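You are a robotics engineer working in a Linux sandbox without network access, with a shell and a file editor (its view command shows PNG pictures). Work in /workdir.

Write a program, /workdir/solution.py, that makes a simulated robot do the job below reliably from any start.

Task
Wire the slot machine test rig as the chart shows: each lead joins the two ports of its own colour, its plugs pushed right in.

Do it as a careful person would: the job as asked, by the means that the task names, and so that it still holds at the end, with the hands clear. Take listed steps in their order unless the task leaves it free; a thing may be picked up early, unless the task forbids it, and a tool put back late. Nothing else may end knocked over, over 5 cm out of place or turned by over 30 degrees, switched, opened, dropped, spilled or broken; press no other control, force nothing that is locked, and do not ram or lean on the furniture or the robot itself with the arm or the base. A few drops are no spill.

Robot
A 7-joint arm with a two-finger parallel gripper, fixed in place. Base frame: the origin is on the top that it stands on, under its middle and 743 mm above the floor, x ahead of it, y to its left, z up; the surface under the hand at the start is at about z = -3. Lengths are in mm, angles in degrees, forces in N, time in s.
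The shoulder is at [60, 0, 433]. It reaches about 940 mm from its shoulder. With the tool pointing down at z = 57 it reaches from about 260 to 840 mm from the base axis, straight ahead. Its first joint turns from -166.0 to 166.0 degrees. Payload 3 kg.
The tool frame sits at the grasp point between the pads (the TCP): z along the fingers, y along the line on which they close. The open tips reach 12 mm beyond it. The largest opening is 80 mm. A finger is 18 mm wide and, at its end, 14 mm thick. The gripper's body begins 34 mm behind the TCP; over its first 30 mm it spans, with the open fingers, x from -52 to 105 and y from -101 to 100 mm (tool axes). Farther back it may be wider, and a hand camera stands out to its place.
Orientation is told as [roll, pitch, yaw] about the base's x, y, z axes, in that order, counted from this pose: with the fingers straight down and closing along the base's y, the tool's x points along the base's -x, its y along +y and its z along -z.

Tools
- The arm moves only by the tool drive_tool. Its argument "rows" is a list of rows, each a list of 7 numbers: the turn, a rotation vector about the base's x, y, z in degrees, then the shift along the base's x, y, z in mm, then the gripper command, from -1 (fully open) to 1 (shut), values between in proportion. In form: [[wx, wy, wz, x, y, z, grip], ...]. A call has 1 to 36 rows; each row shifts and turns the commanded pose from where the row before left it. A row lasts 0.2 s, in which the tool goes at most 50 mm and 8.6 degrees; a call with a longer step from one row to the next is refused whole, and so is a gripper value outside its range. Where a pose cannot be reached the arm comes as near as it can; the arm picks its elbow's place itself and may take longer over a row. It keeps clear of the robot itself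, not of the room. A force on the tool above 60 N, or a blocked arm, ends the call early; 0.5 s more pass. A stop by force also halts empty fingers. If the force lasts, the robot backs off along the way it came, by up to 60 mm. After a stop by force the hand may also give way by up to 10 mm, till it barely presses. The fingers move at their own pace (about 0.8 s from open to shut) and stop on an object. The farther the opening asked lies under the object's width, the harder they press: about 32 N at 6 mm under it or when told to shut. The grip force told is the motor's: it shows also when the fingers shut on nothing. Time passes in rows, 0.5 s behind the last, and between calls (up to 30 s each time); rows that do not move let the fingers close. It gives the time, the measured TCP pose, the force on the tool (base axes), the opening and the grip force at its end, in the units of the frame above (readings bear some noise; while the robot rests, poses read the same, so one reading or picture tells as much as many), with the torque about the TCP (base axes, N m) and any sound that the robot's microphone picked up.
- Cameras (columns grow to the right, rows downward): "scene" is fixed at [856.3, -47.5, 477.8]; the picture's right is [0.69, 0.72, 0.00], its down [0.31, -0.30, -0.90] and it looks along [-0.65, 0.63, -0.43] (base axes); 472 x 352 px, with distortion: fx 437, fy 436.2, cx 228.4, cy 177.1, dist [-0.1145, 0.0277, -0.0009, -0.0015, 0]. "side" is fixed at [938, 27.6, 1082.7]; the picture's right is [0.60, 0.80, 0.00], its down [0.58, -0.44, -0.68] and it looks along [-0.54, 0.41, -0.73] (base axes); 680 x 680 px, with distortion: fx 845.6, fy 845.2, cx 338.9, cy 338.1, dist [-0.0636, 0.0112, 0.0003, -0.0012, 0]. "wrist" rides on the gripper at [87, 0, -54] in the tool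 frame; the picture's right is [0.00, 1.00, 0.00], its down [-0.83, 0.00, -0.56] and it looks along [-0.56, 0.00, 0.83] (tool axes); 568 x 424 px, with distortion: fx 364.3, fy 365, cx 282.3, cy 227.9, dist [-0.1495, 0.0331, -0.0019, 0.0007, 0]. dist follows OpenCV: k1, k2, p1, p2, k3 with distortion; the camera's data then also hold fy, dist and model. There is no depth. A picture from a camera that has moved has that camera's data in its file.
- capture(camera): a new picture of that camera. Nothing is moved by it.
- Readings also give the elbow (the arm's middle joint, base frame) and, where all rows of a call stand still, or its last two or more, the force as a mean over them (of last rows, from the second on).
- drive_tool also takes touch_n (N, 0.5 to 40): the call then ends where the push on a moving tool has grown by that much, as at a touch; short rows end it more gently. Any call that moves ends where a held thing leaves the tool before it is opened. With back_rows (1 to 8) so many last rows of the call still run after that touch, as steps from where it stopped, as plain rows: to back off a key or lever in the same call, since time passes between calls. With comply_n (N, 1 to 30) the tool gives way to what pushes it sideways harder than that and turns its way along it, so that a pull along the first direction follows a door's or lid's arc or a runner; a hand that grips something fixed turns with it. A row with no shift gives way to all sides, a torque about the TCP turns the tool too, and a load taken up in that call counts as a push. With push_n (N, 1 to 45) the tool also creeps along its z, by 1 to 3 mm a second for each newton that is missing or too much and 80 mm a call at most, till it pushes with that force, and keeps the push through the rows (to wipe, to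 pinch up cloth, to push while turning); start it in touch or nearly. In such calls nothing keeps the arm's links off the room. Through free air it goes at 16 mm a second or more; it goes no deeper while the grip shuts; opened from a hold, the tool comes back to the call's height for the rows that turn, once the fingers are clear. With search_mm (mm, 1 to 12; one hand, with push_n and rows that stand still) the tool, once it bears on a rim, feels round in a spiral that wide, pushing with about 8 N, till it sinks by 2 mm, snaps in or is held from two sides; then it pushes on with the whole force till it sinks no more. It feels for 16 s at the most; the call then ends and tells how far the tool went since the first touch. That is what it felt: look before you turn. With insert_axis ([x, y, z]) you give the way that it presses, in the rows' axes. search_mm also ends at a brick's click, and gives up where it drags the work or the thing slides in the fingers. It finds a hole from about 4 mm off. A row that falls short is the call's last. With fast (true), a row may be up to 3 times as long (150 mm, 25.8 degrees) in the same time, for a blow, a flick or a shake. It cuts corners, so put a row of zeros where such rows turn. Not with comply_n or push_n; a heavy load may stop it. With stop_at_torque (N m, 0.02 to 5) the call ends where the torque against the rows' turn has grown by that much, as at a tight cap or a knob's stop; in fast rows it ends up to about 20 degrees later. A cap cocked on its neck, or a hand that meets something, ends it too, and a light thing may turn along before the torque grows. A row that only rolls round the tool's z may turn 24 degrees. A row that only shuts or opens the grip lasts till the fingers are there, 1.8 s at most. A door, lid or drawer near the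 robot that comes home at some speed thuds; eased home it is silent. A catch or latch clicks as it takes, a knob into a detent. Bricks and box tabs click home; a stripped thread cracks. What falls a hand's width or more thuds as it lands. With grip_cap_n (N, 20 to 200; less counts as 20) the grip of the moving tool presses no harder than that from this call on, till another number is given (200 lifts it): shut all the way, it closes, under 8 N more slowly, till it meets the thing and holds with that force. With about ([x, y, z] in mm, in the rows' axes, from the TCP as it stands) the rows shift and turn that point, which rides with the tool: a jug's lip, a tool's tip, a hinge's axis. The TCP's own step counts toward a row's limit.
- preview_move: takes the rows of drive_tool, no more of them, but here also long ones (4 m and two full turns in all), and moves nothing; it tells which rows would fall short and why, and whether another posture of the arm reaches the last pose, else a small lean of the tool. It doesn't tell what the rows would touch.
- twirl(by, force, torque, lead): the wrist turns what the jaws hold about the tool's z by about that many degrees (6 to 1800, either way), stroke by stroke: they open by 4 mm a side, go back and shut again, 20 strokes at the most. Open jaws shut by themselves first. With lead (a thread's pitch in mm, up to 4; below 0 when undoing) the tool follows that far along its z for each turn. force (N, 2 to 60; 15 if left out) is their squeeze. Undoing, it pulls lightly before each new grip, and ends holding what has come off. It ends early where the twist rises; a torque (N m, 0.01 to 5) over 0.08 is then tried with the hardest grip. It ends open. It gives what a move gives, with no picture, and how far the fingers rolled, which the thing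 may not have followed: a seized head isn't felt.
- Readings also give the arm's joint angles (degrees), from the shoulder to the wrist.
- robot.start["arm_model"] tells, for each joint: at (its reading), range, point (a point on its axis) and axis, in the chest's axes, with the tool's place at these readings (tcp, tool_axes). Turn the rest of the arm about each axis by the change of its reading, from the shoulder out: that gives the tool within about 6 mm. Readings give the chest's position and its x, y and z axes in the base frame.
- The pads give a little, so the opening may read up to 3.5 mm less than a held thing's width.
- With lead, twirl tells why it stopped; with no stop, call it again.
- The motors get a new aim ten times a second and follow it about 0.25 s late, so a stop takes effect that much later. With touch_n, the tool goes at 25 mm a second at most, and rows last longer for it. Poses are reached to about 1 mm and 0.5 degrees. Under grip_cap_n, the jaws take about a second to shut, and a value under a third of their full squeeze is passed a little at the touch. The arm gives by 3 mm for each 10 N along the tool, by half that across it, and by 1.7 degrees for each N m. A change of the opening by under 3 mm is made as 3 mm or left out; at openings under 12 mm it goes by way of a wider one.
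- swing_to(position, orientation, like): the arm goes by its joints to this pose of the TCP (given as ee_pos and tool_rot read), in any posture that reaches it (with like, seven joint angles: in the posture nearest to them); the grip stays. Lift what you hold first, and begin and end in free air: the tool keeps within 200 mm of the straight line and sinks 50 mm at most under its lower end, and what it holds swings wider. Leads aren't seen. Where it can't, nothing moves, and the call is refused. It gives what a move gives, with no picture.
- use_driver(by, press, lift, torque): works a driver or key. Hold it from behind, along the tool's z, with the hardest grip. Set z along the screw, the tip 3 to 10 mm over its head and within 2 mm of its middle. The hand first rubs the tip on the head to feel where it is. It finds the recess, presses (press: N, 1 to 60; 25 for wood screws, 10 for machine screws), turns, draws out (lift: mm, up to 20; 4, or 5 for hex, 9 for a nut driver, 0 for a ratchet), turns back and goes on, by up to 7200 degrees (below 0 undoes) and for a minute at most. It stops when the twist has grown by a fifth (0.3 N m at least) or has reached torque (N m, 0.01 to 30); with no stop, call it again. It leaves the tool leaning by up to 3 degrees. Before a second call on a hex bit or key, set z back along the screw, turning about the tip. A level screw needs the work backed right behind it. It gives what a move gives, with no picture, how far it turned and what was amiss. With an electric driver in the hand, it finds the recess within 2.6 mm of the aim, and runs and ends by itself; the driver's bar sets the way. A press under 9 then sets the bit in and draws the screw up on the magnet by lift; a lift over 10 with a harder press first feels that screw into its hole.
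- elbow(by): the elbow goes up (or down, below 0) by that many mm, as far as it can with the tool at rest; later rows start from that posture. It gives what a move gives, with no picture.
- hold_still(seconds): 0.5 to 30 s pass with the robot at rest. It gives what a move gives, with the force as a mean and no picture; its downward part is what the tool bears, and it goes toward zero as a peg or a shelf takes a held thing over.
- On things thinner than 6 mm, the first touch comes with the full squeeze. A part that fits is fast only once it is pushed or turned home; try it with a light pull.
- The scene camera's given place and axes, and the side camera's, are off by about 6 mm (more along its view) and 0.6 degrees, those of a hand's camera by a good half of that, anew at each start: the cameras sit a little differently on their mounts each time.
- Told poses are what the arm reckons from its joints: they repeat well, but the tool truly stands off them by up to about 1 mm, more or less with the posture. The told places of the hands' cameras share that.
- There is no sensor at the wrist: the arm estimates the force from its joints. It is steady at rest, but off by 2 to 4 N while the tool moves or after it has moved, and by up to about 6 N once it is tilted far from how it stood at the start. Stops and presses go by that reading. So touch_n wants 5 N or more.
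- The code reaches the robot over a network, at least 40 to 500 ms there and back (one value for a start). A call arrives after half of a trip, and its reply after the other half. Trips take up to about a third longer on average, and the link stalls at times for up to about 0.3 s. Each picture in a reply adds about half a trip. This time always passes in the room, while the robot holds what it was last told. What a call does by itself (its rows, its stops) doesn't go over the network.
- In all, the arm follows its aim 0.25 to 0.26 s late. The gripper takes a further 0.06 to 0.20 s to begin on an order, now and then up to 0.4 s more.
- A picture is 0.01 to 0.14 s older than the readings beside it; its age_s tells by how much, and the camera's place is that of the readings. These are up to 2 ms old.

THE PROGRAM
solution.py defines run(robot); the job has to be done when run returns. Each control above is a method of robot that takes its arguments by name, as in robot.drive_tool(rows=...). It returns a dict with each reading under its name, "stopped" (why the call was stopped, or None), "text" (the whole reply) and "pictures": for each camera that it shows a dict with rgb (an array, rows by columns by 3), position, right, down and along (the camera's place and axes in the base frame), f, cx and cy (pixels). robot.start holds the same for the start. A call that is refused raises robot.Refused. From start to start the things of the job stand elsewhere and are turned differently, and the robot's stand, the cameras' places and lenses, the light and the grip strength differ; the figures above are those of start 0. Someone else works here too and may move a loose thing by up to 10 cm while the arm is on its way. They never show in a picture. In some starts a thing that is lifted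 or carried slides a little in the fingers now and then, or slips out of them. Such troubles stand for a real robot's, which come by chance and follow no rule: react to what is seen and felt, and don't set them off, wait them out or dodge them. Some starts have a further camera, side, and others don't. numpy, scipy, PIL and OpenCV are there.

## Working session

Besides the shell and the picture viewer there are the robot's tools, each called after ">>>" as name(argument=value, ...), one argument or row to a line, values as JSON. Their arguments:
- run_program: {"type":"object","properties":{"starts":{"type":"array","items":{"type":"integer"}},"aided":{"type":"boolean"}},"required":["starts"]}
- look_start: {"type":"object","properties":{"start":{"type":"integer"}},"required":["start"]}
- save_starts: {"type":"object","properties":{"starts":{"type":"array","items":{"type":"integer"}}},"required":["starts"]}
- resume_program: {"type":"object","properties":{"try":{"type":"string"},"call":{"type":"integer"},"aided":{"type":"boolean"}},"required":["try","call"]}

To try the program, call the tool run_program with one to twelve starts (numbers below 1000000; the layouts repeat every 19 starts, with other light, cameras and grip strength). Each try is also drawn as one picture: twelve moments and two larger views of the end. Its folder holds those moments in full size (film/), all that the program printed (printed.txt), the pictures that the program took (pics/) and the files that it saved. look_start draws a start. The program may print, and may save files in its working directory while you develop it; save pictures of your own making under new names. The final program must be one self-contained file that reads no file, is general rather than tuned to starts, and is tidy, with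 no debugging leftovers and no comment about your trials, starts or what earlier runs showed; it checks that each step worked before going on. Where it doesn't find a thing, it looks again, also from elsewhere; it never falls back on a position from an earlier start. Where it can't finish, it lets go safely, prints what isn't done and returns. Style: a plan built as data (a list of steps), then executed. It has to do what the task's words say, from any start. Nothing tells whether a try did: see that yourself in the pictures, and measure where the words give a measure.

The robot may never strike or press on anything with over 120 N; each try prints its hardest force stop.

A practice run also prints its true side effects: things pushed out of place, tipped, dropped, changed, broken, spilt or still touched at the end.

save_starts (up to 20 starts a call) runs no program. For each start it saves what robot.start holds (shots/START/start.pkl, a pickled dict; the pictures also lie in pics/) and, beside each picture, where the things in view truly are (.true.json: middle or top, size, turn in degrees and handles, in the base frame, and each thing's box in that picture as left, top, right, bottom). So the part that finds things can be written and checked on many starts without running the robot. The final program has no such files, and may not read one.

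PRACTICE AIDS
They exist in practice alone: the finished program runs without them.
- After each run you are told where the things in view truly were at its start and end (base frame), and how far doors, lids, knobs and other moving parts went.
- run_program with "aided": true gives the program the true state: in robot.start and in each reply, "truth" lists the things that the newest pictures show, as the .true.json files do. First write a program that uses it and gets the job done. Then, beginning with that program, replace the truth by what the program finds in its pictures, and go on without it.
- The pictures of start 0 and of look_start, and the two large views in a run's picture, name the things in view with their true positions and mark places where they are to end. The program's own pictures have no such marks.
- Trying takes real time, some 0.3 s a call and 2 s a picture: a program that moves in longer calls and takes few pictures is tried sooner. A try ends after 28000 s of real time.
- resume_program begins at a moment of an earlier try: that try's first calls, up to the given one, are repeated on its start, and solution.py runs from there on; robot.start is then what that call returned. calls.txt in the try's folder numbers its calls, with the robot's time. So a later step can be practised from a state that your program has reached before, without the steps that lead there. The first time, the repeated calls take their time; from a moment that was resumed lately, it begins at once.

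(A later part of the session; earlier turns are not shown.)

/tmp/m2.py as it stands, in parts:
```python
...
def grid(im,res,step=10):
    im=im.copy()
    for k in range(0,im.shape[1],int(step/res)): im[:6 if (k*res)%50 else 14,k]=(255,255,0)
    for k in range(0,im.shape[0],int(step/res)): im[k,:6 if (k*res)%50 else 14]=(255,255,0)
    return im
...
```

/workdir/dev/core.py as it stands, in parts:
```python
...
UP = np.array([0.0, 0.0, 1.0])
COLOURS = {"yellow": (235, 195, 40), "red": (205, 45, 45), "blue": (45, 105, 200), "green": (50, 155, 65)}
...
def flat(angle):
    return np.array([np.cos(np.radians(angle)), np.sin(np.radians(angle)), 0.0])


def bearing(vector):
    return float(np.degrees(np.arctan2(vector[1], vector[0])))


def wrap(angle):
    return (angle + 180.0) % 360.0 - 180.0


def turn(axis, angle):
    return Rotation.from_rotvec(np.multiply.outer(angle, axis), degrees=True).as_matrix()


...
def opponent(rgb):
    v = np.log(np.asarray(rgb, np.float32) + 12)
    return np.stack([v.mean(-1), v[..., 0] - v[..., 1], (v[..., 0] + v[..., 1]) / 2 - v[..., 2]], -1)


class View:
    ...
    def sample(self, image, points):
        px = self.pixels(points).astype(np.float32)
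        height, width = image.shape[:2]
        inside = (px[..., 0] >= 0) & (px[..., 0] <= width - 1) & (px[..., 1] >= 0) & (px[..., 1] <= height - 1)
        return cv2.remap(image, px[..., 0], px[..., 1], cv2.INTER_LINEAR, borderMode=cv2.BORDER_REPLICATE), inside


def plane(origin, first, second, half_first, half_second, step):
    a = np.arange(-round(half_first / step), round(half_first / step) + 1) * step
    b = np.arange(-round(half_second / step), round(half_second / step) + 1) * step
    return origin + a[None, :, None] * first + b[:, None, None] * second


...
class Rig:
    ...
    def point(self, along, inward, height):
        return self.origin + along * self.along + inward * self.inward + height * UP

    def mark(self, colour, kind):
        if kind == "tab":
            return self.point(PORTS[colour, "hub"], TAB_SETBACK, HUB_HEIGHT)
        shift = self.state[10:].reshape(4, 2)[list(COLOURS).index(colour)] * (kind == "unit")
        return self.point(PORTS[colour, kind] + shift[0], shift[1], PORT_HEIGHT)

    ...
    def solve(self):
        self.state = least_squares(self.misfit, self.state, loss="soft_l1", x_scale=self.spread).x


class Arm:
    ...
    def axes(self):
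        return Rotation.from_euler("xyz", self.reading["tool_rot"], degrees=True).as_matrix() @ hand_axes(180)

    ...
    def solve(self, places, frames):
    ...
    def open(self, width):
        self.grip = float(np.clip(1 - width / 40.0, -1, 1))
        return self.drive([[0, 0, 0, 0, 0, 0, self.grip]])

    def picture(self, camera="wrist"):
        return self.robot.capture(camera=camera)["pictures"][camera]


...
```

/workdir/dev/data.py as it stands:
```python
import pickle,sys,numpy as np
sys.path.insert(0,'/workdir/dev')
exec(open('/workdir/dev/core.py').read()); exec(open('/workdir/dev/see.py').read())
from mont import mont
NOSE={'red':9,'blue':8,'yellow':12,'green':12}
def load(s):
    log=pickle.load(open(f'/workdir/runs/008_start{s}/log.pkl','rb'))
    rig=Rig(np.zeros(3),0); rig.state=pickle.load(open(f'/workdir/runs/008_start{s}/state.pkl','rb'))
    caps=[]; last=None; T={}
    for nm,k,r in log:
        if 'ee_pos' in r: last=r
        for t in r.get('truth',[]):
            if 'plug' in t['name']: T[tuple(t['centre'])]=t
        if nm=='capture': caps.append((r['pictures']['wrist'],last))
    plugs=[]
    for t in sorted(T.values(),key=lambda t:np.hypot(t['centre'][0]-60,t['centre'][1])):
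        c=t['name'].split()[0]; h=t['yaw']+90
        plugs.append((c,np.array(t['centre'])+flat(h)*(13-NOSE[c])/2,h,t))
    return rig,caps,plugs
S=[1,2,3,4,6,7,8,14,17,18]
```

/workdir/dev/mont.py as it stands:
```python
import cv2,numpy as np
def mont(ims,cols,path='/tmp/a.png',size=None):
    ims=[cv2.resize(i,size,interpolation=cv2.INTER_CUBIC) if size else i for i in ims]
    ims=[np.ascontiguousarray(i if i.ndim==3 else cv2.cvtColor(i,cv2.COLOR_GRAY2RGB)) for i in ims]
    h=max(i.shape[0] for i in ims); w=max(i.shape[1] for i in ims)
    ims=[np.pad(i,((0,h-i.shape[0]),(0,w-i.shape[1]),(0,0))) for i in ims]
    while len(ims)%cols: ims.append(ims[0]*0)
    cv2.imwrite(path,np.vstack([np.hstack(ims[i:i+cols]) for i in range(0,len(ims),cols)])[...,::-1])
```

View /tmp/a.png

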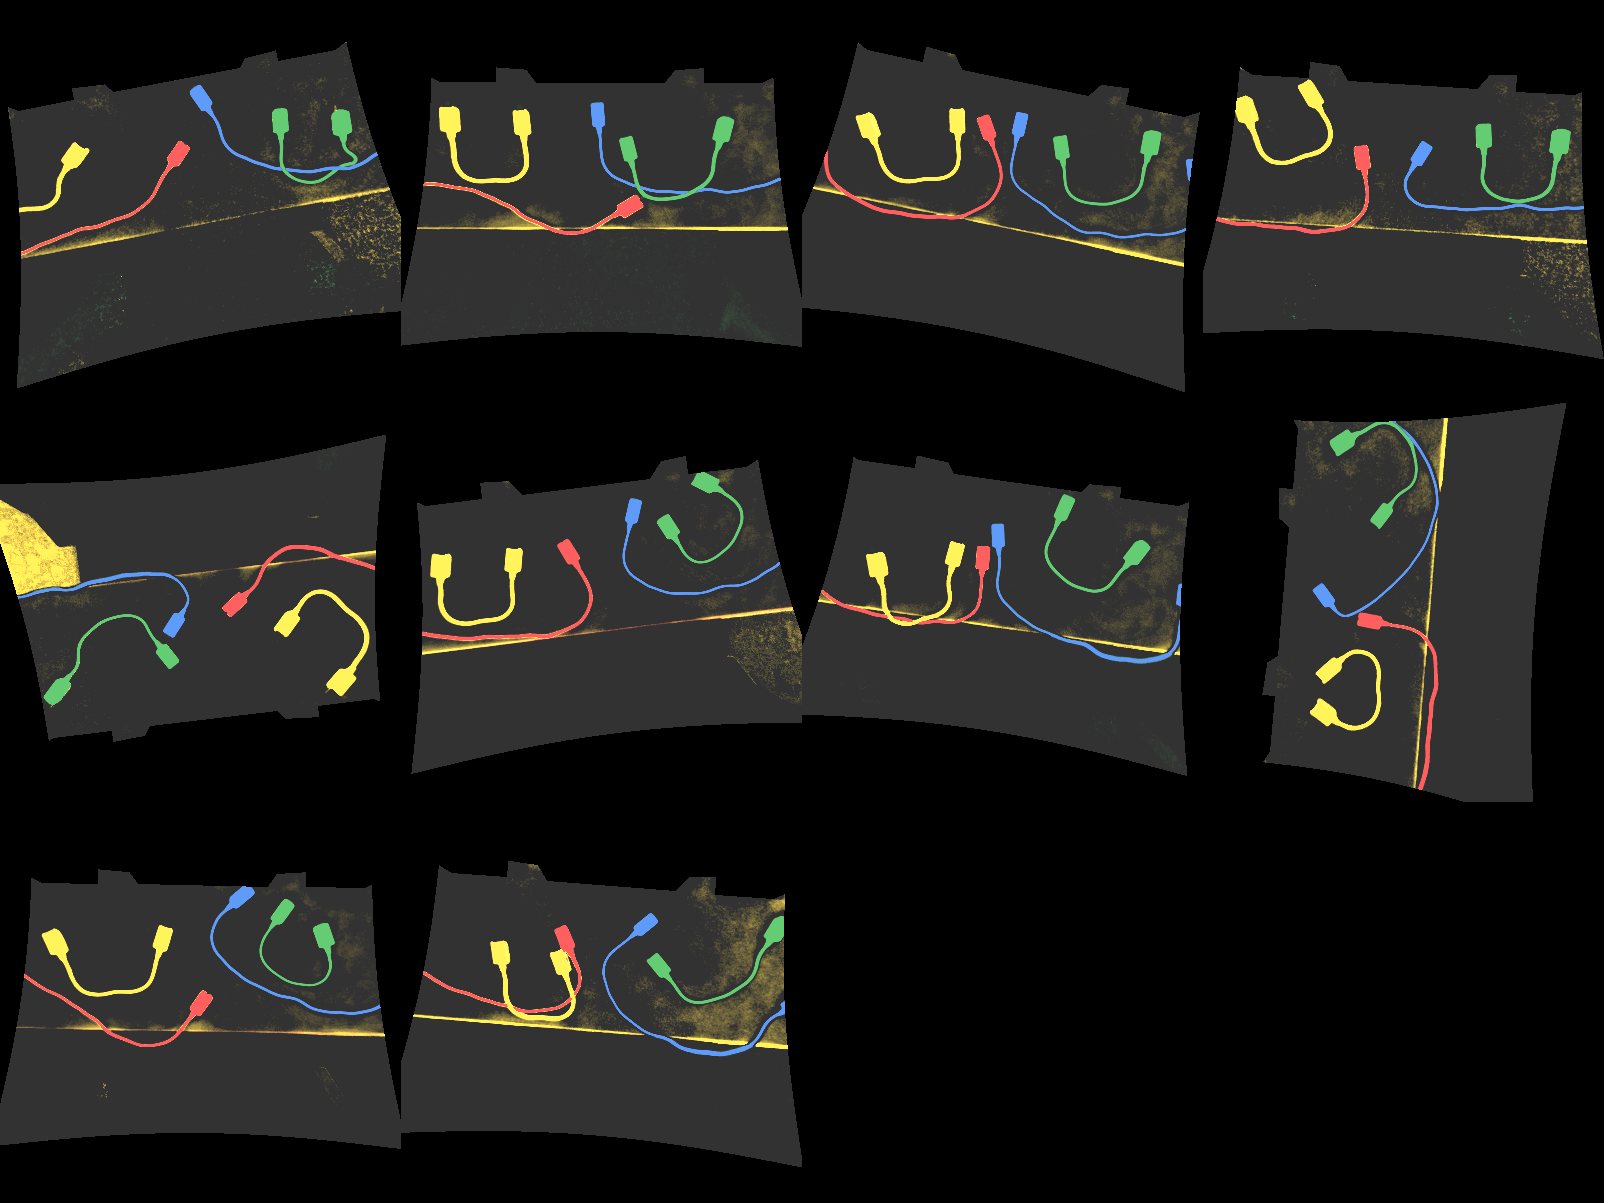

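```bash
cd /workdir && cat > /tmp/v.py <<'E'
import sys; sys.path.insert(0,'/workdir/dev')
from data import *
ims=[]
for f in ('006_start9','007_start13'):
    log=pickle.load(open(f'/workdir/runs/{f}/log.pkl','rb')); last=None; k=0
    for nm,kw,r in log:
        if 'ee_pos' in r: last=r
        if nm=='capture':
            k+=1
            if last['gripper_width']<21:
                ims.append(r['pictures']['wrist']['rgb'][180:424,170:400]); print(f,k,last['ee_pos'],last['gripper_width'])
mont([ims[i] for i in (0,1,2,3,5,6,7,9,12,14,15,16)],6,size=(276,293))
E
python3 /tmp/v.py
```

```text
006_start9 8 [508.6, -431.4, 14.3] 18.1
006_start9 9 [478.6, -366.2, 38.3] 18.1
006_start9 10 [482.6, -349.8, 37.4] 17.9
006_start9 11 [484.3, -343.3, 38.3] 17.9
006_start9 12 [479.4, -364.2, 37.5] 17.9
006_start9 13 [484.7, -339.1, 38.1] 17.9
006_start9 16 [348.1, -461.0, 15.3] 17.9
006_start9 17 [385.5, -344.8, 38.0] 17.9
006_start9 18 [389.7, -327.3, 38.2] 17.9
006_start9 19 [390.6, -324.6, 38.7] 17.9
006_start9 20 [386.0, -345.1, 40.2] 17.9
006_start9 21 [391.2, -319.7, 39.0] 17.9
007_start13 9 [483.0, 682.1, 15.0] 19.2
007_start13 10 [482.5, 682.0, 44.6] 19.2
007_start13 11 [482.1, 682.4, 44.7] 19.2
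007_start13 12 [370.4, 769.5, 38.9] 19.2
007_start13 13 [347.4, 773.8, 38.1] 18.9
```

View /tmp/a.png

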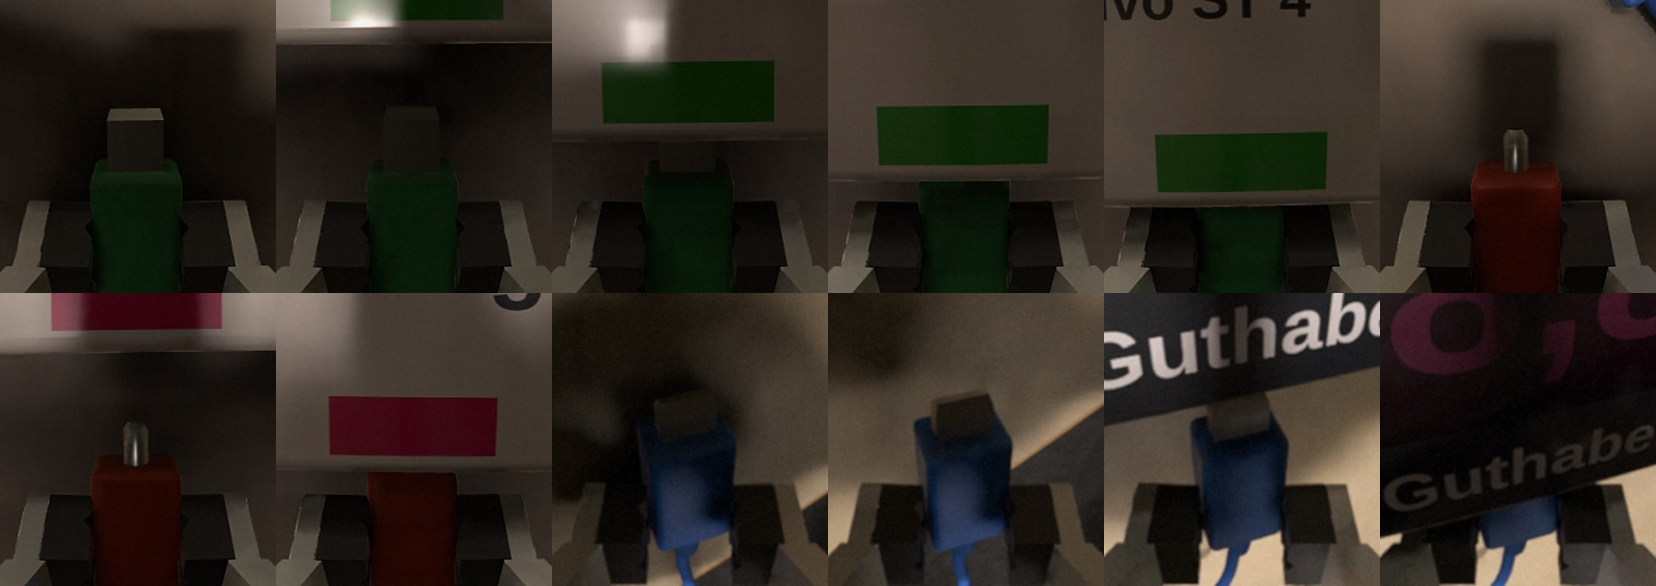

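```bash
cd /workdir && cat > dev/see.py <<'E'


BODY = np.array([34.0, 19.0, 14.0])
NOSES = {"yellow": (12.0, 12.0, 8.0), "red": (9.0, 5.0, 5.0), "blue": (8.0, 12.5, 4.5), "green": (12.0, 12.0, 8.0)}
DEVICES = {"red": (96, 100, 48), "yellow": (86, 100, 56), "hub": (198, 100, 52), "green": (90, 104, 60), "blue": (110, 60, 50)}
SIGNS = np.array([[a, b, c] for a in (-1, 1) for b in (-1, 1) for c in (-1, 1)])
ROUND = 2.0


class Pose:
    """A place and three axes (as columns); a plug's x runs to its nose."""

    def __init__(self, pos, axes):
        self.pos, self.axes = np.array(pos, float), np.array(axes, float)

    heading = property(lambda self: bearing(self.axes[:, 0]))
    inverse = property(lambda self: Pose(-self.pos @ self.axes, self.axes.T))

    def __matmul__(self, other):
        return Pose(self.apply(other.pos), self.axes @ other.axes)

    def apply(self, points):
        return np.asarray(points, float) @ self.axes.T + self.pos

    def nudged(self, change):
        return self @ Pose(change[:3], Rotation.from_rotvec(change[3:], degrees=True).as_matrix())


def plug_parts(colour):
    """Corner points of a plug's three convex parts: body, strain relief and nose."""
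    octant = np.array([v for v in np.ndindex(3, 3, 3) if max(v) == 2], float)
    body = SIGNS[:, None] * (BODY / 2 - ROUND + ROUND * octant / np.linalg.norm(octant, axis=1, keepdims=True))
    ring = np.array([[0, *flat(a)[:2]] for a in range(0, 360, 30)])
    relief = np.r_[4.5 * ring - [16, 0, 0], 2.75 * ring - [30, 0, 0]]
    nose = SIGNS * np.array(NOSES[colour]) / 2 + [(BODY[0] + NOSES[colour][0]) / 2, 0, 0]
    return body.reshape(-1, 3), relief, nose


def tint(rgb, colour):
    """How far pixels lean to a lead's colour, whatever their brightness."""
    tone = opponent(rgb)
    red, warm = tone[..., 1], tone[..., 2]
    if colour == "yellow":
        return warm - 2 * np.maximum(np.abs(red - 0.12) - 0.15, 0)
    return {"red": red, "blue": np.minimum(-warm, 0.5 * red - warm + 0.1), "green": np.minimum(-red, warm - 0.5 * red + 0.1)}[colour]


def contour(view, pose, colour, spacing=3.0):
    """Points of the plug that lie on its coloured outline in a view, with the outward directions in the picture."""
    parts = plug_parts(colour)
    pixels = [view.pixels(pose.apply(part)).astype(np.float32) for part in parts]
    hulls = [cv2.convexHull(px, returnPoints=False)[:, 0] for px in pixels]
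    points, normals = [], []
    for k in (0, 1):
        loop = np.r_[hulls[k], hulls[k][0]]
        run = np.r_[0, np.cumsum(np.linalg.norm(np.diff(pixels[k][loop], axis=0), axis=1))]
        stops = np.linspace(0, run[-1], 60 - 40 * k, endpoint=False)
        spots = np.stack([np.interp(stops, run, column) for column in parts[k][loop].T], 1)
        sides = np.diff(pixels[k][loop], axis=0)[np.searchsorted(run, stops, "right") - 1]
        keep = spots[:, 0] > -29
        for other in {0, 1, 2} - {k}:
            keep &= [cv2.pointPolygonTest(pixels[other][hulls[other]], px.tolist(), True) < -1.5 for px in view.pixels(pose.apply(spots))]
        points.append(spots[keep])
        normals.append((sides[:, ::-1] * [1, -1] / np.linalg.norm(sides, axis=1, keepdims=True))[keep])
    return np.concatenate(points), np.concatenate(normals)


def edges(view, image, pixels, normals, reach):
    """Where the colour falls off along each direction, and by how much."""
    offsets = np.arange(-reach - 2, reach + 2.01, 0.5)
    spots = (pixels[:, None] + offsets[:, None] * normals[:, None]).astype(np.float32)
    profile = cv2.remap(image, spots[..., 0], spots[..., 1], cv2.INTER_LINEAR, borderValue=np.nan)
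    fall = np.nan_to_num(profile[:, :-4] - profile[:, 4:])
    index = 1 + (fall * np.exp(-0.5 * (offsets[2:-2] / (reach + 1)) ** 2))[:, 1:-1].argmax(1)
    before, best, after = (fall[np.arange(len(fall)), index + k] for k in (-1, 0, 1))
    shift = np.clip(0.5 * (before - after) / np.minimum(before - 2 * best + after, -1e-6), -1, 1)
    return offsets[2:-2][index] + 0.5 * shift, np.where(np.isnan(profile).any(1), np.nan, best)


def fit_plug(view, colour, guess, spread, reaches=(5, 3, 2, 1.5, 1.5)):
    """Lays a plug's outline on the picture. Gives its pose and the share of the outline that was found."""
    image = view.tint(colour)
    change, spread = np.zeros(6), np.array(spread, float)
    for reach in reaches:
        pose = guess.nudged(change)
        points, normals = contour(view, pose, colour)
        pixels = view.pixels(pose.apply(points))
        scale = view.focal[0] / np.linalg.norm(pose.pos - view.eye)
        offset, fall = edges(view, image, pixels, normals, max(2.0, reach * scale))
        seen = ~np.isnan(fall)
        if seen.sum() < 20:
            return guess, 0.0
        weight = np.clip(np.nan_to_num(fall) / max(0.6 * np.nanmedian(fall), 0.07), 0, 1) ** 2
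        slopes = np.stack([((view.pixels(guess.nudged(change + step).apply(points)) - pixels) * normals).sum(1) / 0.1 for step in 0.1 * np.eye(6)], 1)
        step, trust = np.zeros(6), weight
        for _ in range(5):
            step = np.linalg.solve(slopes.T * trust @ slopes + np.diag(spread ** -2), slopes.T * trust @ offset - change / spread ** 2)
            miss = (offset - slopes @ step) / (0.5 + 0.15 * reach * scale)
            trust = weight / (1 + miss ** 2)
        change += step
    found = weight * (np.abs(miss) < 2)
    x, y = points[:, 0], points[:, 1]
    zones = [x < -18, x > 14, (np.abs(x) < 14) & (y > 0), (np.abs(x) < 14) & (y < 0), (x > -18) & (x < -14)]
    return guess.nudged(change), float(np.mean([found[zone & seen].mean() for zone in zones if (zone & seen).any()]))


def view_tint(self, colour):
    cache = self.__dict__.setdefault("tints", {})
    if colour not in cache:
        cache[colour] = tint(cv2.GaussianBlur(self.rgb.astype(np.float32), (0, 0), 0.9), colour)
    return cache[colour]
View.tint = view_tint


def device_boxes(rig):
    boxes = []
    for name, (width, depth, height) in DEVICES.items():
        face = np.zeros(2) if name == "hub" else (rig.mark(name, "unit") - rig.origin) @ np.c_[rig.along, rig.inward]
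        boxes.append(np.array([[face[0] - width / 2, face[1], 0], [face[0] + width / 2, face[1] + depth, height]]))
    return boxes


def corners(rig, box):
    return np.array([rig.point(u, n, h) for u in box[:, 0] for n in box[:, 1] for h in box[:, 2]])
E
cat > /tmp/v.py <<'E'
import sys; sys.path.insert(0,'/workdir/dev')
from data import *
import time
rng=np.random.default_rng(0); ims=[]; E=[]; t0=time.time()
for s in S:
    rig,caps,plugs=load(s)
    for (p,r),(c,P,h,t) in zip(caps[13:],plugs):
        v=View(p,rig.mount); T=Pose([*P[:2],rig.origin[2]+7],turn(UP,h))
        g=T.nudged(np.r_[rng.normal(0,1.5,2),0,0,0,rng.normal(0,5)])
        f,sc=fit_plug(v,c,g,[8,8,8,.1,.1,20])
        f2,sc2=fit_plug(v,c,T.nudged(np.r_[0,0,0,0,0,180]),[8,8,.1,.1,.1,20])
        f3,sc3=fit_plug(v,c,g,[8,8,8,10,10,20])
        d=T.inverse@f; d3=T.inverse@f3
        E.append([*d.pos,d.heading,sc,sc2,P[2]-rig.origin[2]-7,*Rotation.from_matrix(d3.axes).as_rotvec(degrees=True)[:2],list(COLOURS).index(c),s])
        if s in (4,18):
            x,y=v.pixels(P).astype(int); im=cv2.resize(p['rgb'][y-60:y+70,x-35:x+35],None,fx=3,fy=3,interpolation=cv2.INTER_CUBIC); im=np.uint8(255*(im/255.)**.6)
            pts,nr=contour(v,f,c)
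            for q in (v.pixels(f.apply(pts))-[x-35,y-60]+.5)*3-.5: cv2.circle(im,np.int32(q.round()),1,(255,255,255),-1)
            ims.append(im)
E=np.array(E); np.set_printoptions(precision=2,suppress=True,linewidth=150); print(time.time()-t0)
for k,c in enumerate(COLOURS):
    e=E[E[:,-2]==k][:,:-2]; print(c,'mean',e.mean(0),'\n  sd',e.std(0),'\n  min',e.min(0),'\n  max',e.max(0))
mont(ims,8)
E
python3 /tmp/v.py
```

```text
2.4642956256866455
yellow mean [-0.94 -0.29  1.8   0.02  0.94  0.76  0.18  0.75 -0.41] 
  sd [1.25 0.5  2.42 0.49 0.09 0.05 0.43 2.39 3.66] 
  min [-2.83 -1.07 -1.73 -1.13  0.59  0.67 -0.48 -1.43 -7.29] 
  max [2.79 0.67 7.02 0.86 1.   0.8  1.19 7.4  9.46]
red mean [-1.68 -0.16 -1.25  0.02  0.99  0.75  0.13 -0.08  2.33] 
  sd [0.77 0.39 1.83 0.42 0.03 0.04 0.37 0.92 4.09] 
  min [-3.23 -1.08 -4.17 -0.62  0.91  0.66 -0.48 -1.79 -3.91] 
  max [-0.51  0.6   3.21  0.74  1.    0.84  0.59  2.21  8.81]
blue mean [-1.09 -0.35  1.2  -0.08  0.96  0.76  0.13  0.43  0.32] 
  sd [0.92 0.42 1.89 0.33 0.03 0.04 0.37 2.02 3.33] 
  min [-3.27 -1.55 -2.32 -0.7   0.91  0.68 -0.48 -1.53 -5.68] 
  max [0.15 0.3  4.9  0.6  1.   0.8  0.59 7.01 6.18]
green mean [-2.28 -0.38 -2.23  0.09  0.98  0.68  0.33 -0.12 -0.11] 
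  sd [1.08 0.39 1.68 0.41 0.03 0.05 0.7  1.99 4.53] 
  min [ -3.98  -1.19  -5.28  -0.76   0.91   0.6   -0.48  -2.64 -11.75] 
  max [0.93 0.43 1.98 0.57 1.   0.8  2.83 5.44 4.65]
```

View /tmp/a.png

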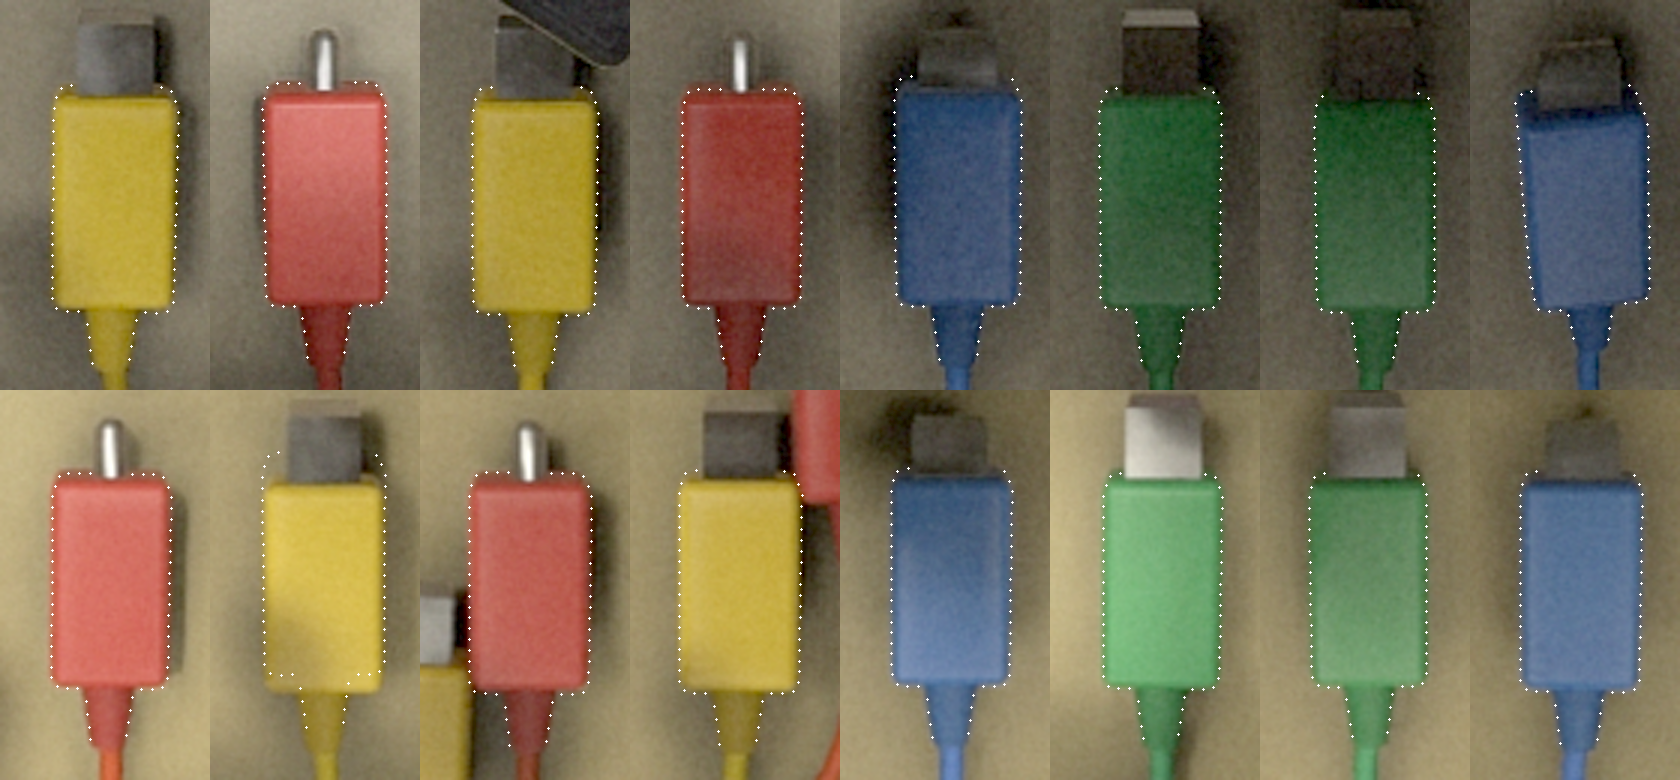

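```bash
cd /workdir && python3 - <<'E'
s=open('dev/see.py').read()
a=s.index('def contour('); b=s.index('def edges(')
s=s[:a]+'''def contour(view, pose, colour):
    """Points of the plug that lie on its coloured outline in a view, with the outward directions in the picture."""
    parts = plug_parts(colour)
    pixels = [view.pixels(pose.apply(part)).astype(np.float32) for part in parts]
    hulls = [cv2.convexHull(px, returnPoints=False)[:, 0] for px in pixels]
    facing = pose.inverse.apply(view.eye)[0] > BODY[0] / 2
    points, normals = [], []
    for k, count, covers in ((0, 60, (1, 2) if facing else (1,)), (1, 20, (0,))):
        loop = np.r_[hulls[k], hulls[k][0]]
        run = np.r_[0, np.cumsum(np.linalg.norm(np.diff(pixels[k][loop], axis=0), axis=1))]
        stops = np.linspace(0, run[-1], count, endpoint=False)
        spots = np.stack([np.interp(stops, run, column) for column in parts[k][loop].T], 1)
        sides = np.diff(pixels[k][loop], axis=0)[np.searchsorted(run, stops, "right") - 1]
        keep = spots[:, 0] > -29
        for other in covers:
            keep &= [cv2.pointPolygonTest(pixels[other][hulls[other]], px.tolist(), True) < -1.5 for px in view.pixels(pose.apply(spots))]
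        points.append(spots[keep])
        normals.append(sides[keep, ::-1] * [1, -1])
    if facing:
        _, width, height = NOSES[colour]
        root = np.array([[BODY[0] / 2, y, height / 2] for y in np.arange(-4, 5, 2) if abs(y) < width / 2 - 1])
        across = view.pixels(pose.apply(root + [0, 1, 0])) - view.pixels(pose.apply(root))
        points.append(root)
        normals.append(across[:, ::-1] * [-1, 1])
    normals = np.concatenate(normals)
    return np.concatenate(points), normals / np.linalg.norm(normals, axis=1, keepdims=True)


'''+s[b:]
s=s.replace('''    return guess.nudged(change), float(np.mean([found[zone & seen].mean() for zone in zones if (zone & seen).any()]))''',
'''    shares = [found[zone & seen].mean() for zone in zones if (zone & seen).any()]
    return guess.nudged(change), float(np.mean(shares) + min(shares)) / 2''')
s+='''

class Plan:
    """One picture laid flat on the table, with the spots at which each lead's colour shows."""

    def __init__(self, view, rig, hidden, step=1.5):
        self.view, self.step, self.level = view, step, rig.origin[2]
        height = view.eye[2] - self.level
        centre = view.eye - view.axes[2] * height / min(view.axes[2, 2], -0.5)
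        self.grid = plane(centre * [1, 1, 0] + (self.level + 7) * UP, flat(0), flat(90), min(height, 300), min(height, 300), step)
        inward = (self.grid - rig.origin) @ rig.inward
        seen = np.uint8(view.sample(view.rgb, self.grid)[1] & (inward < 40))
        for corners in hidden:
            rays = corners - view.eye
            shadow = view.eye + rays * (7 - height) / np.minimum(rays[:, 2:], -10)
            cv2.fillConvexPoly(seen, cv2.convexHull(np.int32((shadow - self.grid[0, 0])[:, :2] / step)), 0)
        self.seen = seen > 0
        self.tints = {colour: view.sample(view.tint(colour), self.grid)[0] for colour in COLOURS}
        top = self.seen & (inward > -200)
        self.floors = {"yellow": 0.2 + (np.median(self.tints["yellow"][top]) if top.any() else 0.5), "red": 0.36, "blue": 0.15, "green": 0.15}

    def plugs(self, colour):
        """The plugs of a colour that lie on the table, as (score, pose), the clearest first."""
        image = np.where(self.seen, self.tints[colour], np.float32(-1))
        disc, wide = (cv2.getStructuringElement(cv2.MORPH_ELLIPSE, (size, size)) for size in (7, 27))
        solid = cv2.morphologyEx(image, cv2.MORPH_OPEN, disc)
        ground = np.maximum(cv2.morphologyEx(image, cv2.MORPH_OPEN, wide), self.floors[colour] - 0.25)
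        bumps = cv2.GaussianBlur(np.float32(np.clip(solid - ground, 0, 0.5) * (solid > self.floors[colour] - 0.1)), (0, 0), 6 / self.step)
        found = []
        for _ in range(5):
            row, col = np.unravel_index(bumps.argmax(), bumps.shape)
            if bumps[row, col] < 0.08:
                break
            cv2.circle(bumps, (int(col), int(row)), int(20 / self.step), 0, -1)
            spot = self.grid[row, col]
            near = np.linalg.norm(self.grid - spot, axis=-1) < 24
            blob = self.grid[near & (solid > (solid[row, col] + ground[row, col]) / 2)]
            if len(blob) < 20:
                continue
            heading = bearing(np.linalg.eigh(np.cov(blob.T))[1][:, -1])
            fits = [fit_plug(self.view, colour, Pose(blob.mean(0), turn(UP, heading + extra)), LYING) for extra in (0, 180)]
            if max(score for score, _ in fits) < 0.7:
                fits += [fit_plug(self.view, colour, Pose(blob.mean(0), turn(UP, heading + extra)), LYING) for extra in (45, 90, 135, 225, 270, 315)]
            found.append(max(fits, key=lambda fit: fit[0]))
        found.sort(key=lambda fit: -fit[0])
        return [fit for k, fit in enumerate(found) if all(np.linalg.norm(fit[1].pos - other.pos) > 15 for _, other in found[:k])]
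'''
s=s.replace("return guess, 0.0","return 0.0, guess").replace("return guess.nudged(change), float(np.mean(shares) + min(shares)) / 2","return float(np.mean(shares) + min(shares)) / 2, guess.nudged(change)").replace("ROUND = 2.0","ROUND = 2.0\nLYING = (8, 8, 0.5, 1, 1, 25)").replace("reaches=(5, 3, 2, 1.5, 1.5)","reaches=(6, 5, 3, 2, 1.5)")
open('dev/see.py','w').write(s)
E
cat > /tmp/v.py <<'E'
import sys; sys.path.insert(0,'/workdir/dev')
from data import *
import time
ims=[]; tp={c:[] for c in COLOURS}; fp={c:[] for c in COLOURS}; E=[]
t0=time.time()
for s in S:
    rig,caps,plugs=load(s); hid=[corners(rig,b) for b in device_boxes(rig)]
    for k,(p,r) in enumerate(caps[10:]):
        v=View(p,rig.mount); ch=Plan(v,rig,hid)
        for c in COLOURS:
            F=ch.plugs(c); used=set()
            for j2,(c2,P,h,t) in enumerate(plugs):
                if c2!=c: continue
                idx=np.round((np.array([P+flat(h)*a+flat(h+90)*b for a in(-30,20) for b in (-10,10)])-ch.grid[0,0])[:,:2]/ch.step).astype(int)
                full=(idx>=0).all() and (idx<len(ch.seen)).all() and ch.seen[idx[:,1],idx[:,0]].all()
                d=[np.linalg.norm((f[1].pos-P)[:2]) for f in F]+[99]; i=int(np.argmin(d))
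                for j in range(len(F)):
                    if d[j]<(12 if full else 30): used.add(j)
                if full:
                    tp[c].append((F[i][0] if d[i]<12 else 0,s,k))
                    if d[i]<12: E.append((*(Pose(P,turn(UP,h)).inverse@F[i][1]).pos[:2],wrap(F[i][1].heading-h),s,k,list(COLOURS).index(c),k-3==j2,F[i][0]))
            fp[c]+=[(F[j][0],s,k) for j in range(len(F)) if j not in used]
print(time.time()-t0); np.set_printoptions(precision=2,suppress=True,linewidth=150)
for c in COLOURS: print(c,len(tp[c]),[(round(a,2),b,k) for a,b,k in sorted(tp[c])[:8]],'\n   fp',[(round(a,2),b,k) for a,b,k in sorted(fp[c])[::-1][:6]])
E=np.array(E)
for k in range(4): e=E[(E[:,6]==1)&(E[:,5]==k)]; print(len(e),e[:,:3].mean(0),e[:,:3].std(0),e[:,7].min())
print(E[np.argsort(-np.abs(E[:,2]))[:8]]); print(E[np.argsort(-np.hypot(E[:,0],E[:,1]))[:5]])
E
python3 /tmp/v.py
```

```text
36.24344992637634
yellow 91 [(0, 3, 3), (0, 7, 4), (0, 18, 4), (0.22, 3, 7), (0.3, 3, 4), (0.42, 8, 6), (0.55, 14, 7), (0.57, 7, 5)] 
   fp [(0.4, 8, 3), (0.33, 2, 2), (0.33, 2, 3), (0.32, 1, 2), (0.3, 6, 0), (0.3, 2, 3)]
red 61 [(0.27, 1, 7), (0.3, 7, 3), (0.48, 4, 3), (0.62, 18, 2), (0.75, 18, 4), (0.77, 8, 5), (0.78, 18, 8), (0.79, 8, 2)] 
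   fp [(0.65, 17, 5), (0.38, 3, 5), (0.3, 2, 3), (0.29, 17, 4), (0.29, 3, 8), (0.26, 17, 2)]
blue 64 [(0, 3, 9), (0.28, 4, 8), (0.29, 3, 5), (0.3, 18, 5), (0.4, 7, 9), (0.46, 4, 6), (0.63, 8, 9), (0.85, 7, 7)] 
   fp [(0.37, 2, 0), (0.14, 2, 5)]
green 82 [(0, 14, 10), (0.24, 3, 7), (0.29, 1, 10), (0.29, 1, 8), (0.35, 1, 9), (0.36, 18, 7), (0.37, 3, 9), (0.37, 7, 7)] 
   fp [(0.15, 2, 0), (0.14, 2, 10)]
19 [-1.49 -0.27 -0.  ] [0.55 0.51 0.48] 0.7692307829856873
19 [-1.28 -0.16  0.06] [0.49 0.39 0.41] 0.8122570514678955
19 [-1.47 -0.31 -0.04] [0.64 0.43 0.34] 0.8500000238418579
19 [-1.44 -0.35  0.1 ] [0.65 0.38 0.41] 0.8153846263885498
[[  -1.51   -0.3  -179.86    3.      9.      3.      0.      0.37]
 [  -0.81   -0.09 -179.55    3.      5.      2.      0.      0.29]
 [  -2.15   -1.3   179.47    4.      8.      2.      0.      0.28]
 [  -0.97   -0.81  178.33   18.      7.      3.      0.      0.36]
 [  -0.15   -0.31  177.     18.      5.      2.      0.      0.3 ]
 [   5.83    7.88   91.91    7.      3.      1.      0.      0.3 ]
 [   4.4    -7.41   90.43    3.      7.      0.      0.      0.22]
 [  -4.17   -4.78   86.36    1.     10.      3.      0.      0.29]]
[[ 5.83  7.88 91.91  7.    3.    1.    0.    0.3 ]
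 [ 4.4  -7.41 90.43  3.    7.    0.    0.    0.22]
 [ 7.09 -0.98  4.81  1.    8.    3.    0.    0.29]
 [-4.17 -4.78 86.36  1.   10.    3.    0.    0.29]
 [-2.64  2.15  1.87  2.    1.    0.    0.    0.87]]
```

```bash
cd /workdir && cat > /tmp/v2.py <<'E'
import sys; sys.path.insert(0,'/workdir/dev')
from data import *
A=[];B=[]; ims=[]
bad={(3,3),(7,4),(18,4),(3,7),(3,4),(8,6),(14,7),(7,5),(1,7),(7,3),(4,3),(18,2),(3,9),(4,8),(3,5),(18,5),(14,10),(1,10),(17,5)}
for s in S:
    rig,caps,plugs=load(s)
    for k,(p,r) in enumerate(caps[10:]):
        v=View(p,rig.mount)
        for c,P,h,t in plugs:
            T=Pose([*P[:2],rig.origin[2]+7],turn(UP,h)); x,y=v.pixels(P)
            if not(0<x<568 and 0<y<424): continue
            sc,f=fit_plug(v,c,T,LYING)
            if (s,k) in bad and sc<0.7:
                im=np.pad(p['rgb'],((70,70),(70,70),(0,0)))[int(y):int(y)+140,int(x):int(x)+140].copy(); cv2.putText(im,f'{s},{k} {sc:.2f}',(2,12),0,.4,(255,255,255)); ims.append(im)
            if sc>.85 and 60<x<500 and 50<y<380:
                ch=bearing(-v.axes[1]); R=turn(UP,ch-h)[:2,:2]; A.append(np.c_[np.eye(2),R]); B.append((T.inverse@f).pos[:2])
A=np.concatenate(A);B=np.concatenate(B); print(np.linalg.lstsq(A,B,rcond=None)[0].round(2)); mont(ims,10)
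E
python3 /tmp/v2.py
```

```text
[-1.09  0.1   0.01 -0.33]
```

View /tmp/a.png

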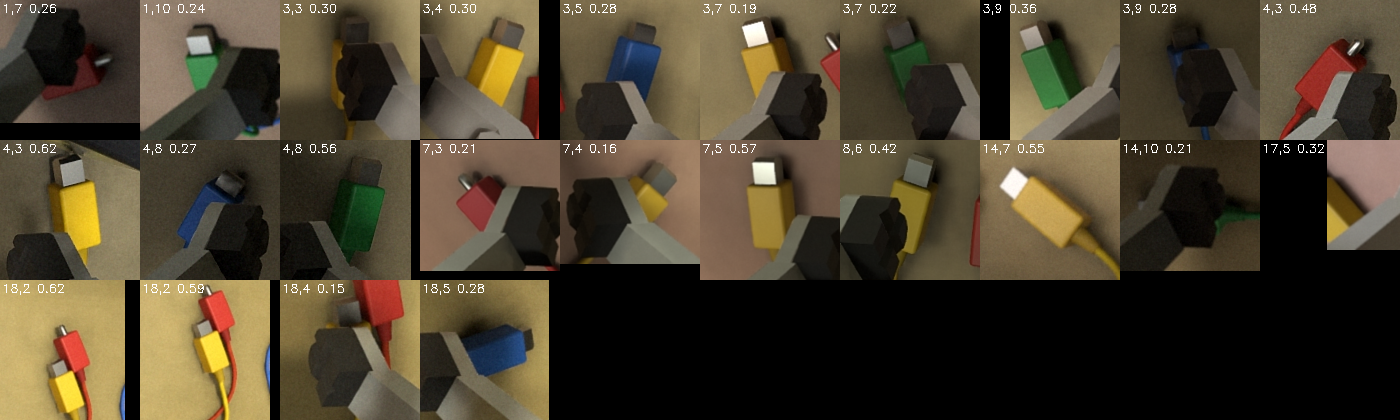

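```bash
cd /workdir && python3 - <<'E'
import pickle,glob
seen=set()
for f in sorted(glob.glob('runs/00[2-7]*/log.pkl')):
    for nm,kw,r in pickle.load(open(f,'rb')):
        if nm=='preview_move':
            k=r['text'][:25]+str('body' in r['text'])
            if k not in seen and len(seen)<7: seen.add(k); print(f,len(kw['rows']),{a:b for a,b in r.items() if a not in('text','truth')},'\n')
        if nm=='drive_tool':
            k=tuple(sorted(set(r)-{'truth'})),(r['stopped'] or '')[8:30]
            if k not in seen: seen.add(k); print({a:b for a,b in r.items() if a not in('text','truth','clock','ee_pos','tool_rot','wrist_force','torque','gripper_width','gripper_force','joint angles','elbow','chest position','chest axes','pictures',"joints allow a turn about the tool's z of")})
E
cat runs/006_start9/printed.txt | cut -c1-330 | sed -n 4,26p
```

```text
down 31.3 pos [-0.2 -0.1 -0.4] F [-0.  -1.8  0.7] w 35.8 0.0 []
shut 32.6 pos [-0.3  0.  -0.6] F [-0.2 -2.   0.9] w 18.1 56.3 ['mean force: [-0.52, -1.8, 0.9]']
pre 35.6 pos [ -0.4 -14.7   1. ] F [-1.  -0.6 -0.8] w 18.1 56.1 []
at 0 0 38.0 pos [ 0.6 -2.4  0. ] F [-1.2 -0.8 -0.6] w 17.9 55.6 []
  touch 40.2 pos [0.2 2.2 0.1] F [ 0.2 -1.4 -0.8] w 17.9 56.1 ["stopped in row 7: the force on the tool changed by as much as was asked; the commanded pose now lies on the row's line, as far along as the tool got"]
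  search 46.1 pos [0.6 8.9 1. ] F [-0.7 -3.4 -0.3] w 17.9 55.3 ['mean force: [-2.66, -12.59, -1.34]', 'the tool went since the first touch: [1.3, 5.6, 1.1]', 'stopped in row 2: it sank and bears again, or is held from two sides; the commanded pose is now the measured one']
  back 49.1 pos [  0.3 -17.    0.4] F [-0.3 -0.7  0.7] w 17.9 56.0 []
at 1 0 51.1 pos [ 0.7 -2.6 -0.7] F [ 0.2 -0.7  0.3] w 17.9 55.7 []
  touch 53.7 pos [0.8 2.9 0.1] F [-0.5 -2.9 -1.1] w 17.9 56.2 ["stopped in row 9: the force on the tool changed by as much as was asked; the commanded pose now lies on the row's line, as far along as the tool got"]
  back 56.3 pos [ -0.1 -21.7  -0.5] F [-0.3  0.9 -0.4] w 17.9 55.7 []
at 0 1 58.2 pos [ 0.5 -2.8  0.5] F [-1.9 -1.9  0. ] w 17.9 55.6 []
  touch 60.4 pos [ 0.1  1.6 -0.3] F [-1.5 -1.8 -1.7] w 17.9 56.1 ["stopped in row 7: the force on the tool changed by as much as was asked; the commanded pose now lies on the row's line, as far along as the tool got"]
  back 63.0 pos [ -0.6 -24.    0.9] F [-1.7  0.6 -0.5] w 17.9 56.1 []
at -2 0 64.9 pos [-1.5 -2.4 -0.4] F [-1.1 -2.2 -1.1] w 17.9 56.0 []
  touch 66.8 pos [-2.1 -0.2  0.6] F [-1.4 -2.8 -2. ] w 17.9 56.2 ["stopped in row 5: the force on the tool changed by as much as was asked; the commanded pose now lies on the row's line, as far along as the tool got"]
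  search 71.1 pos [-0.4  9.   1.1] F [-1.2 -4.1 -0.5] w 17.9 56.1 ['mean force: [-3.1, -11.63, -2.34]', 'the tool went since the first touch: [3.6, 8.6, 0.6]', 'stopped in row 2: it sank and bears again, or is held from two sides; the commanded pose is now the measured one']
  back 73.7 pos [ -1.4 -17.1   0.6] F [-0.2  0.5 -1.1] w 17.9 56.0 []
at 0 -2 75.7 pos [-0.6 -3.7 -2.5] F [-1.8 -1.4 -1.1] w 17.9 55.7 []
  touch 78.3 pos [ 0.3  3.1 -1.1] F [-0.6 -3.7  2. ] w 17.9 56.0 ["stopped in row 9: the force on the tool changed by as much as was asked; the commanded pose now lies on the row's line, as far along as the tool got"]
  search 82.3 pos [ 0.3 12.9  0.5] F [ 1.2 -5.4  1.7] w 17.9 55.3 ['mean force: [-1.92, -12.76, -0.13]', 'the tool went since the first touch: [2.2, 9.8, 1.7]', 'heard: snap', 'stopped in row 2: it sank and bears again, or is held from two sides; the commanded pose is now the measured one']
  back 84.8 pos [ -0.1 -12.5   0.2] F [-1.1  0.9  0.1] w 17.9 55.9 ['heard: pop']
final 91.6 pos [ 0.2 13.1  0.8] F [-0.5 -1.9 -0.9] w 17.9 56.2 ['mean force: [-3.2, -13.06, -2.16]', 'the tool went since the first touch: [2.1, 9.9, 1.5]', 'heard: snap', 'stopped in row 2: it sank and bears again, or is held from two sides; the commanded pose is now the measured one']
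open 93.2 pos [ 0.2 13.   0.8] F [ 0.3 -1.5 -0.4] w 30.0 0.1 ['mean force: [-0.16, -1.45, -0.41]']Traceback (most recent call last):
  File "<stdin>", line 4, in <module>
ValueError: too many values to unpack (expected 3)
```

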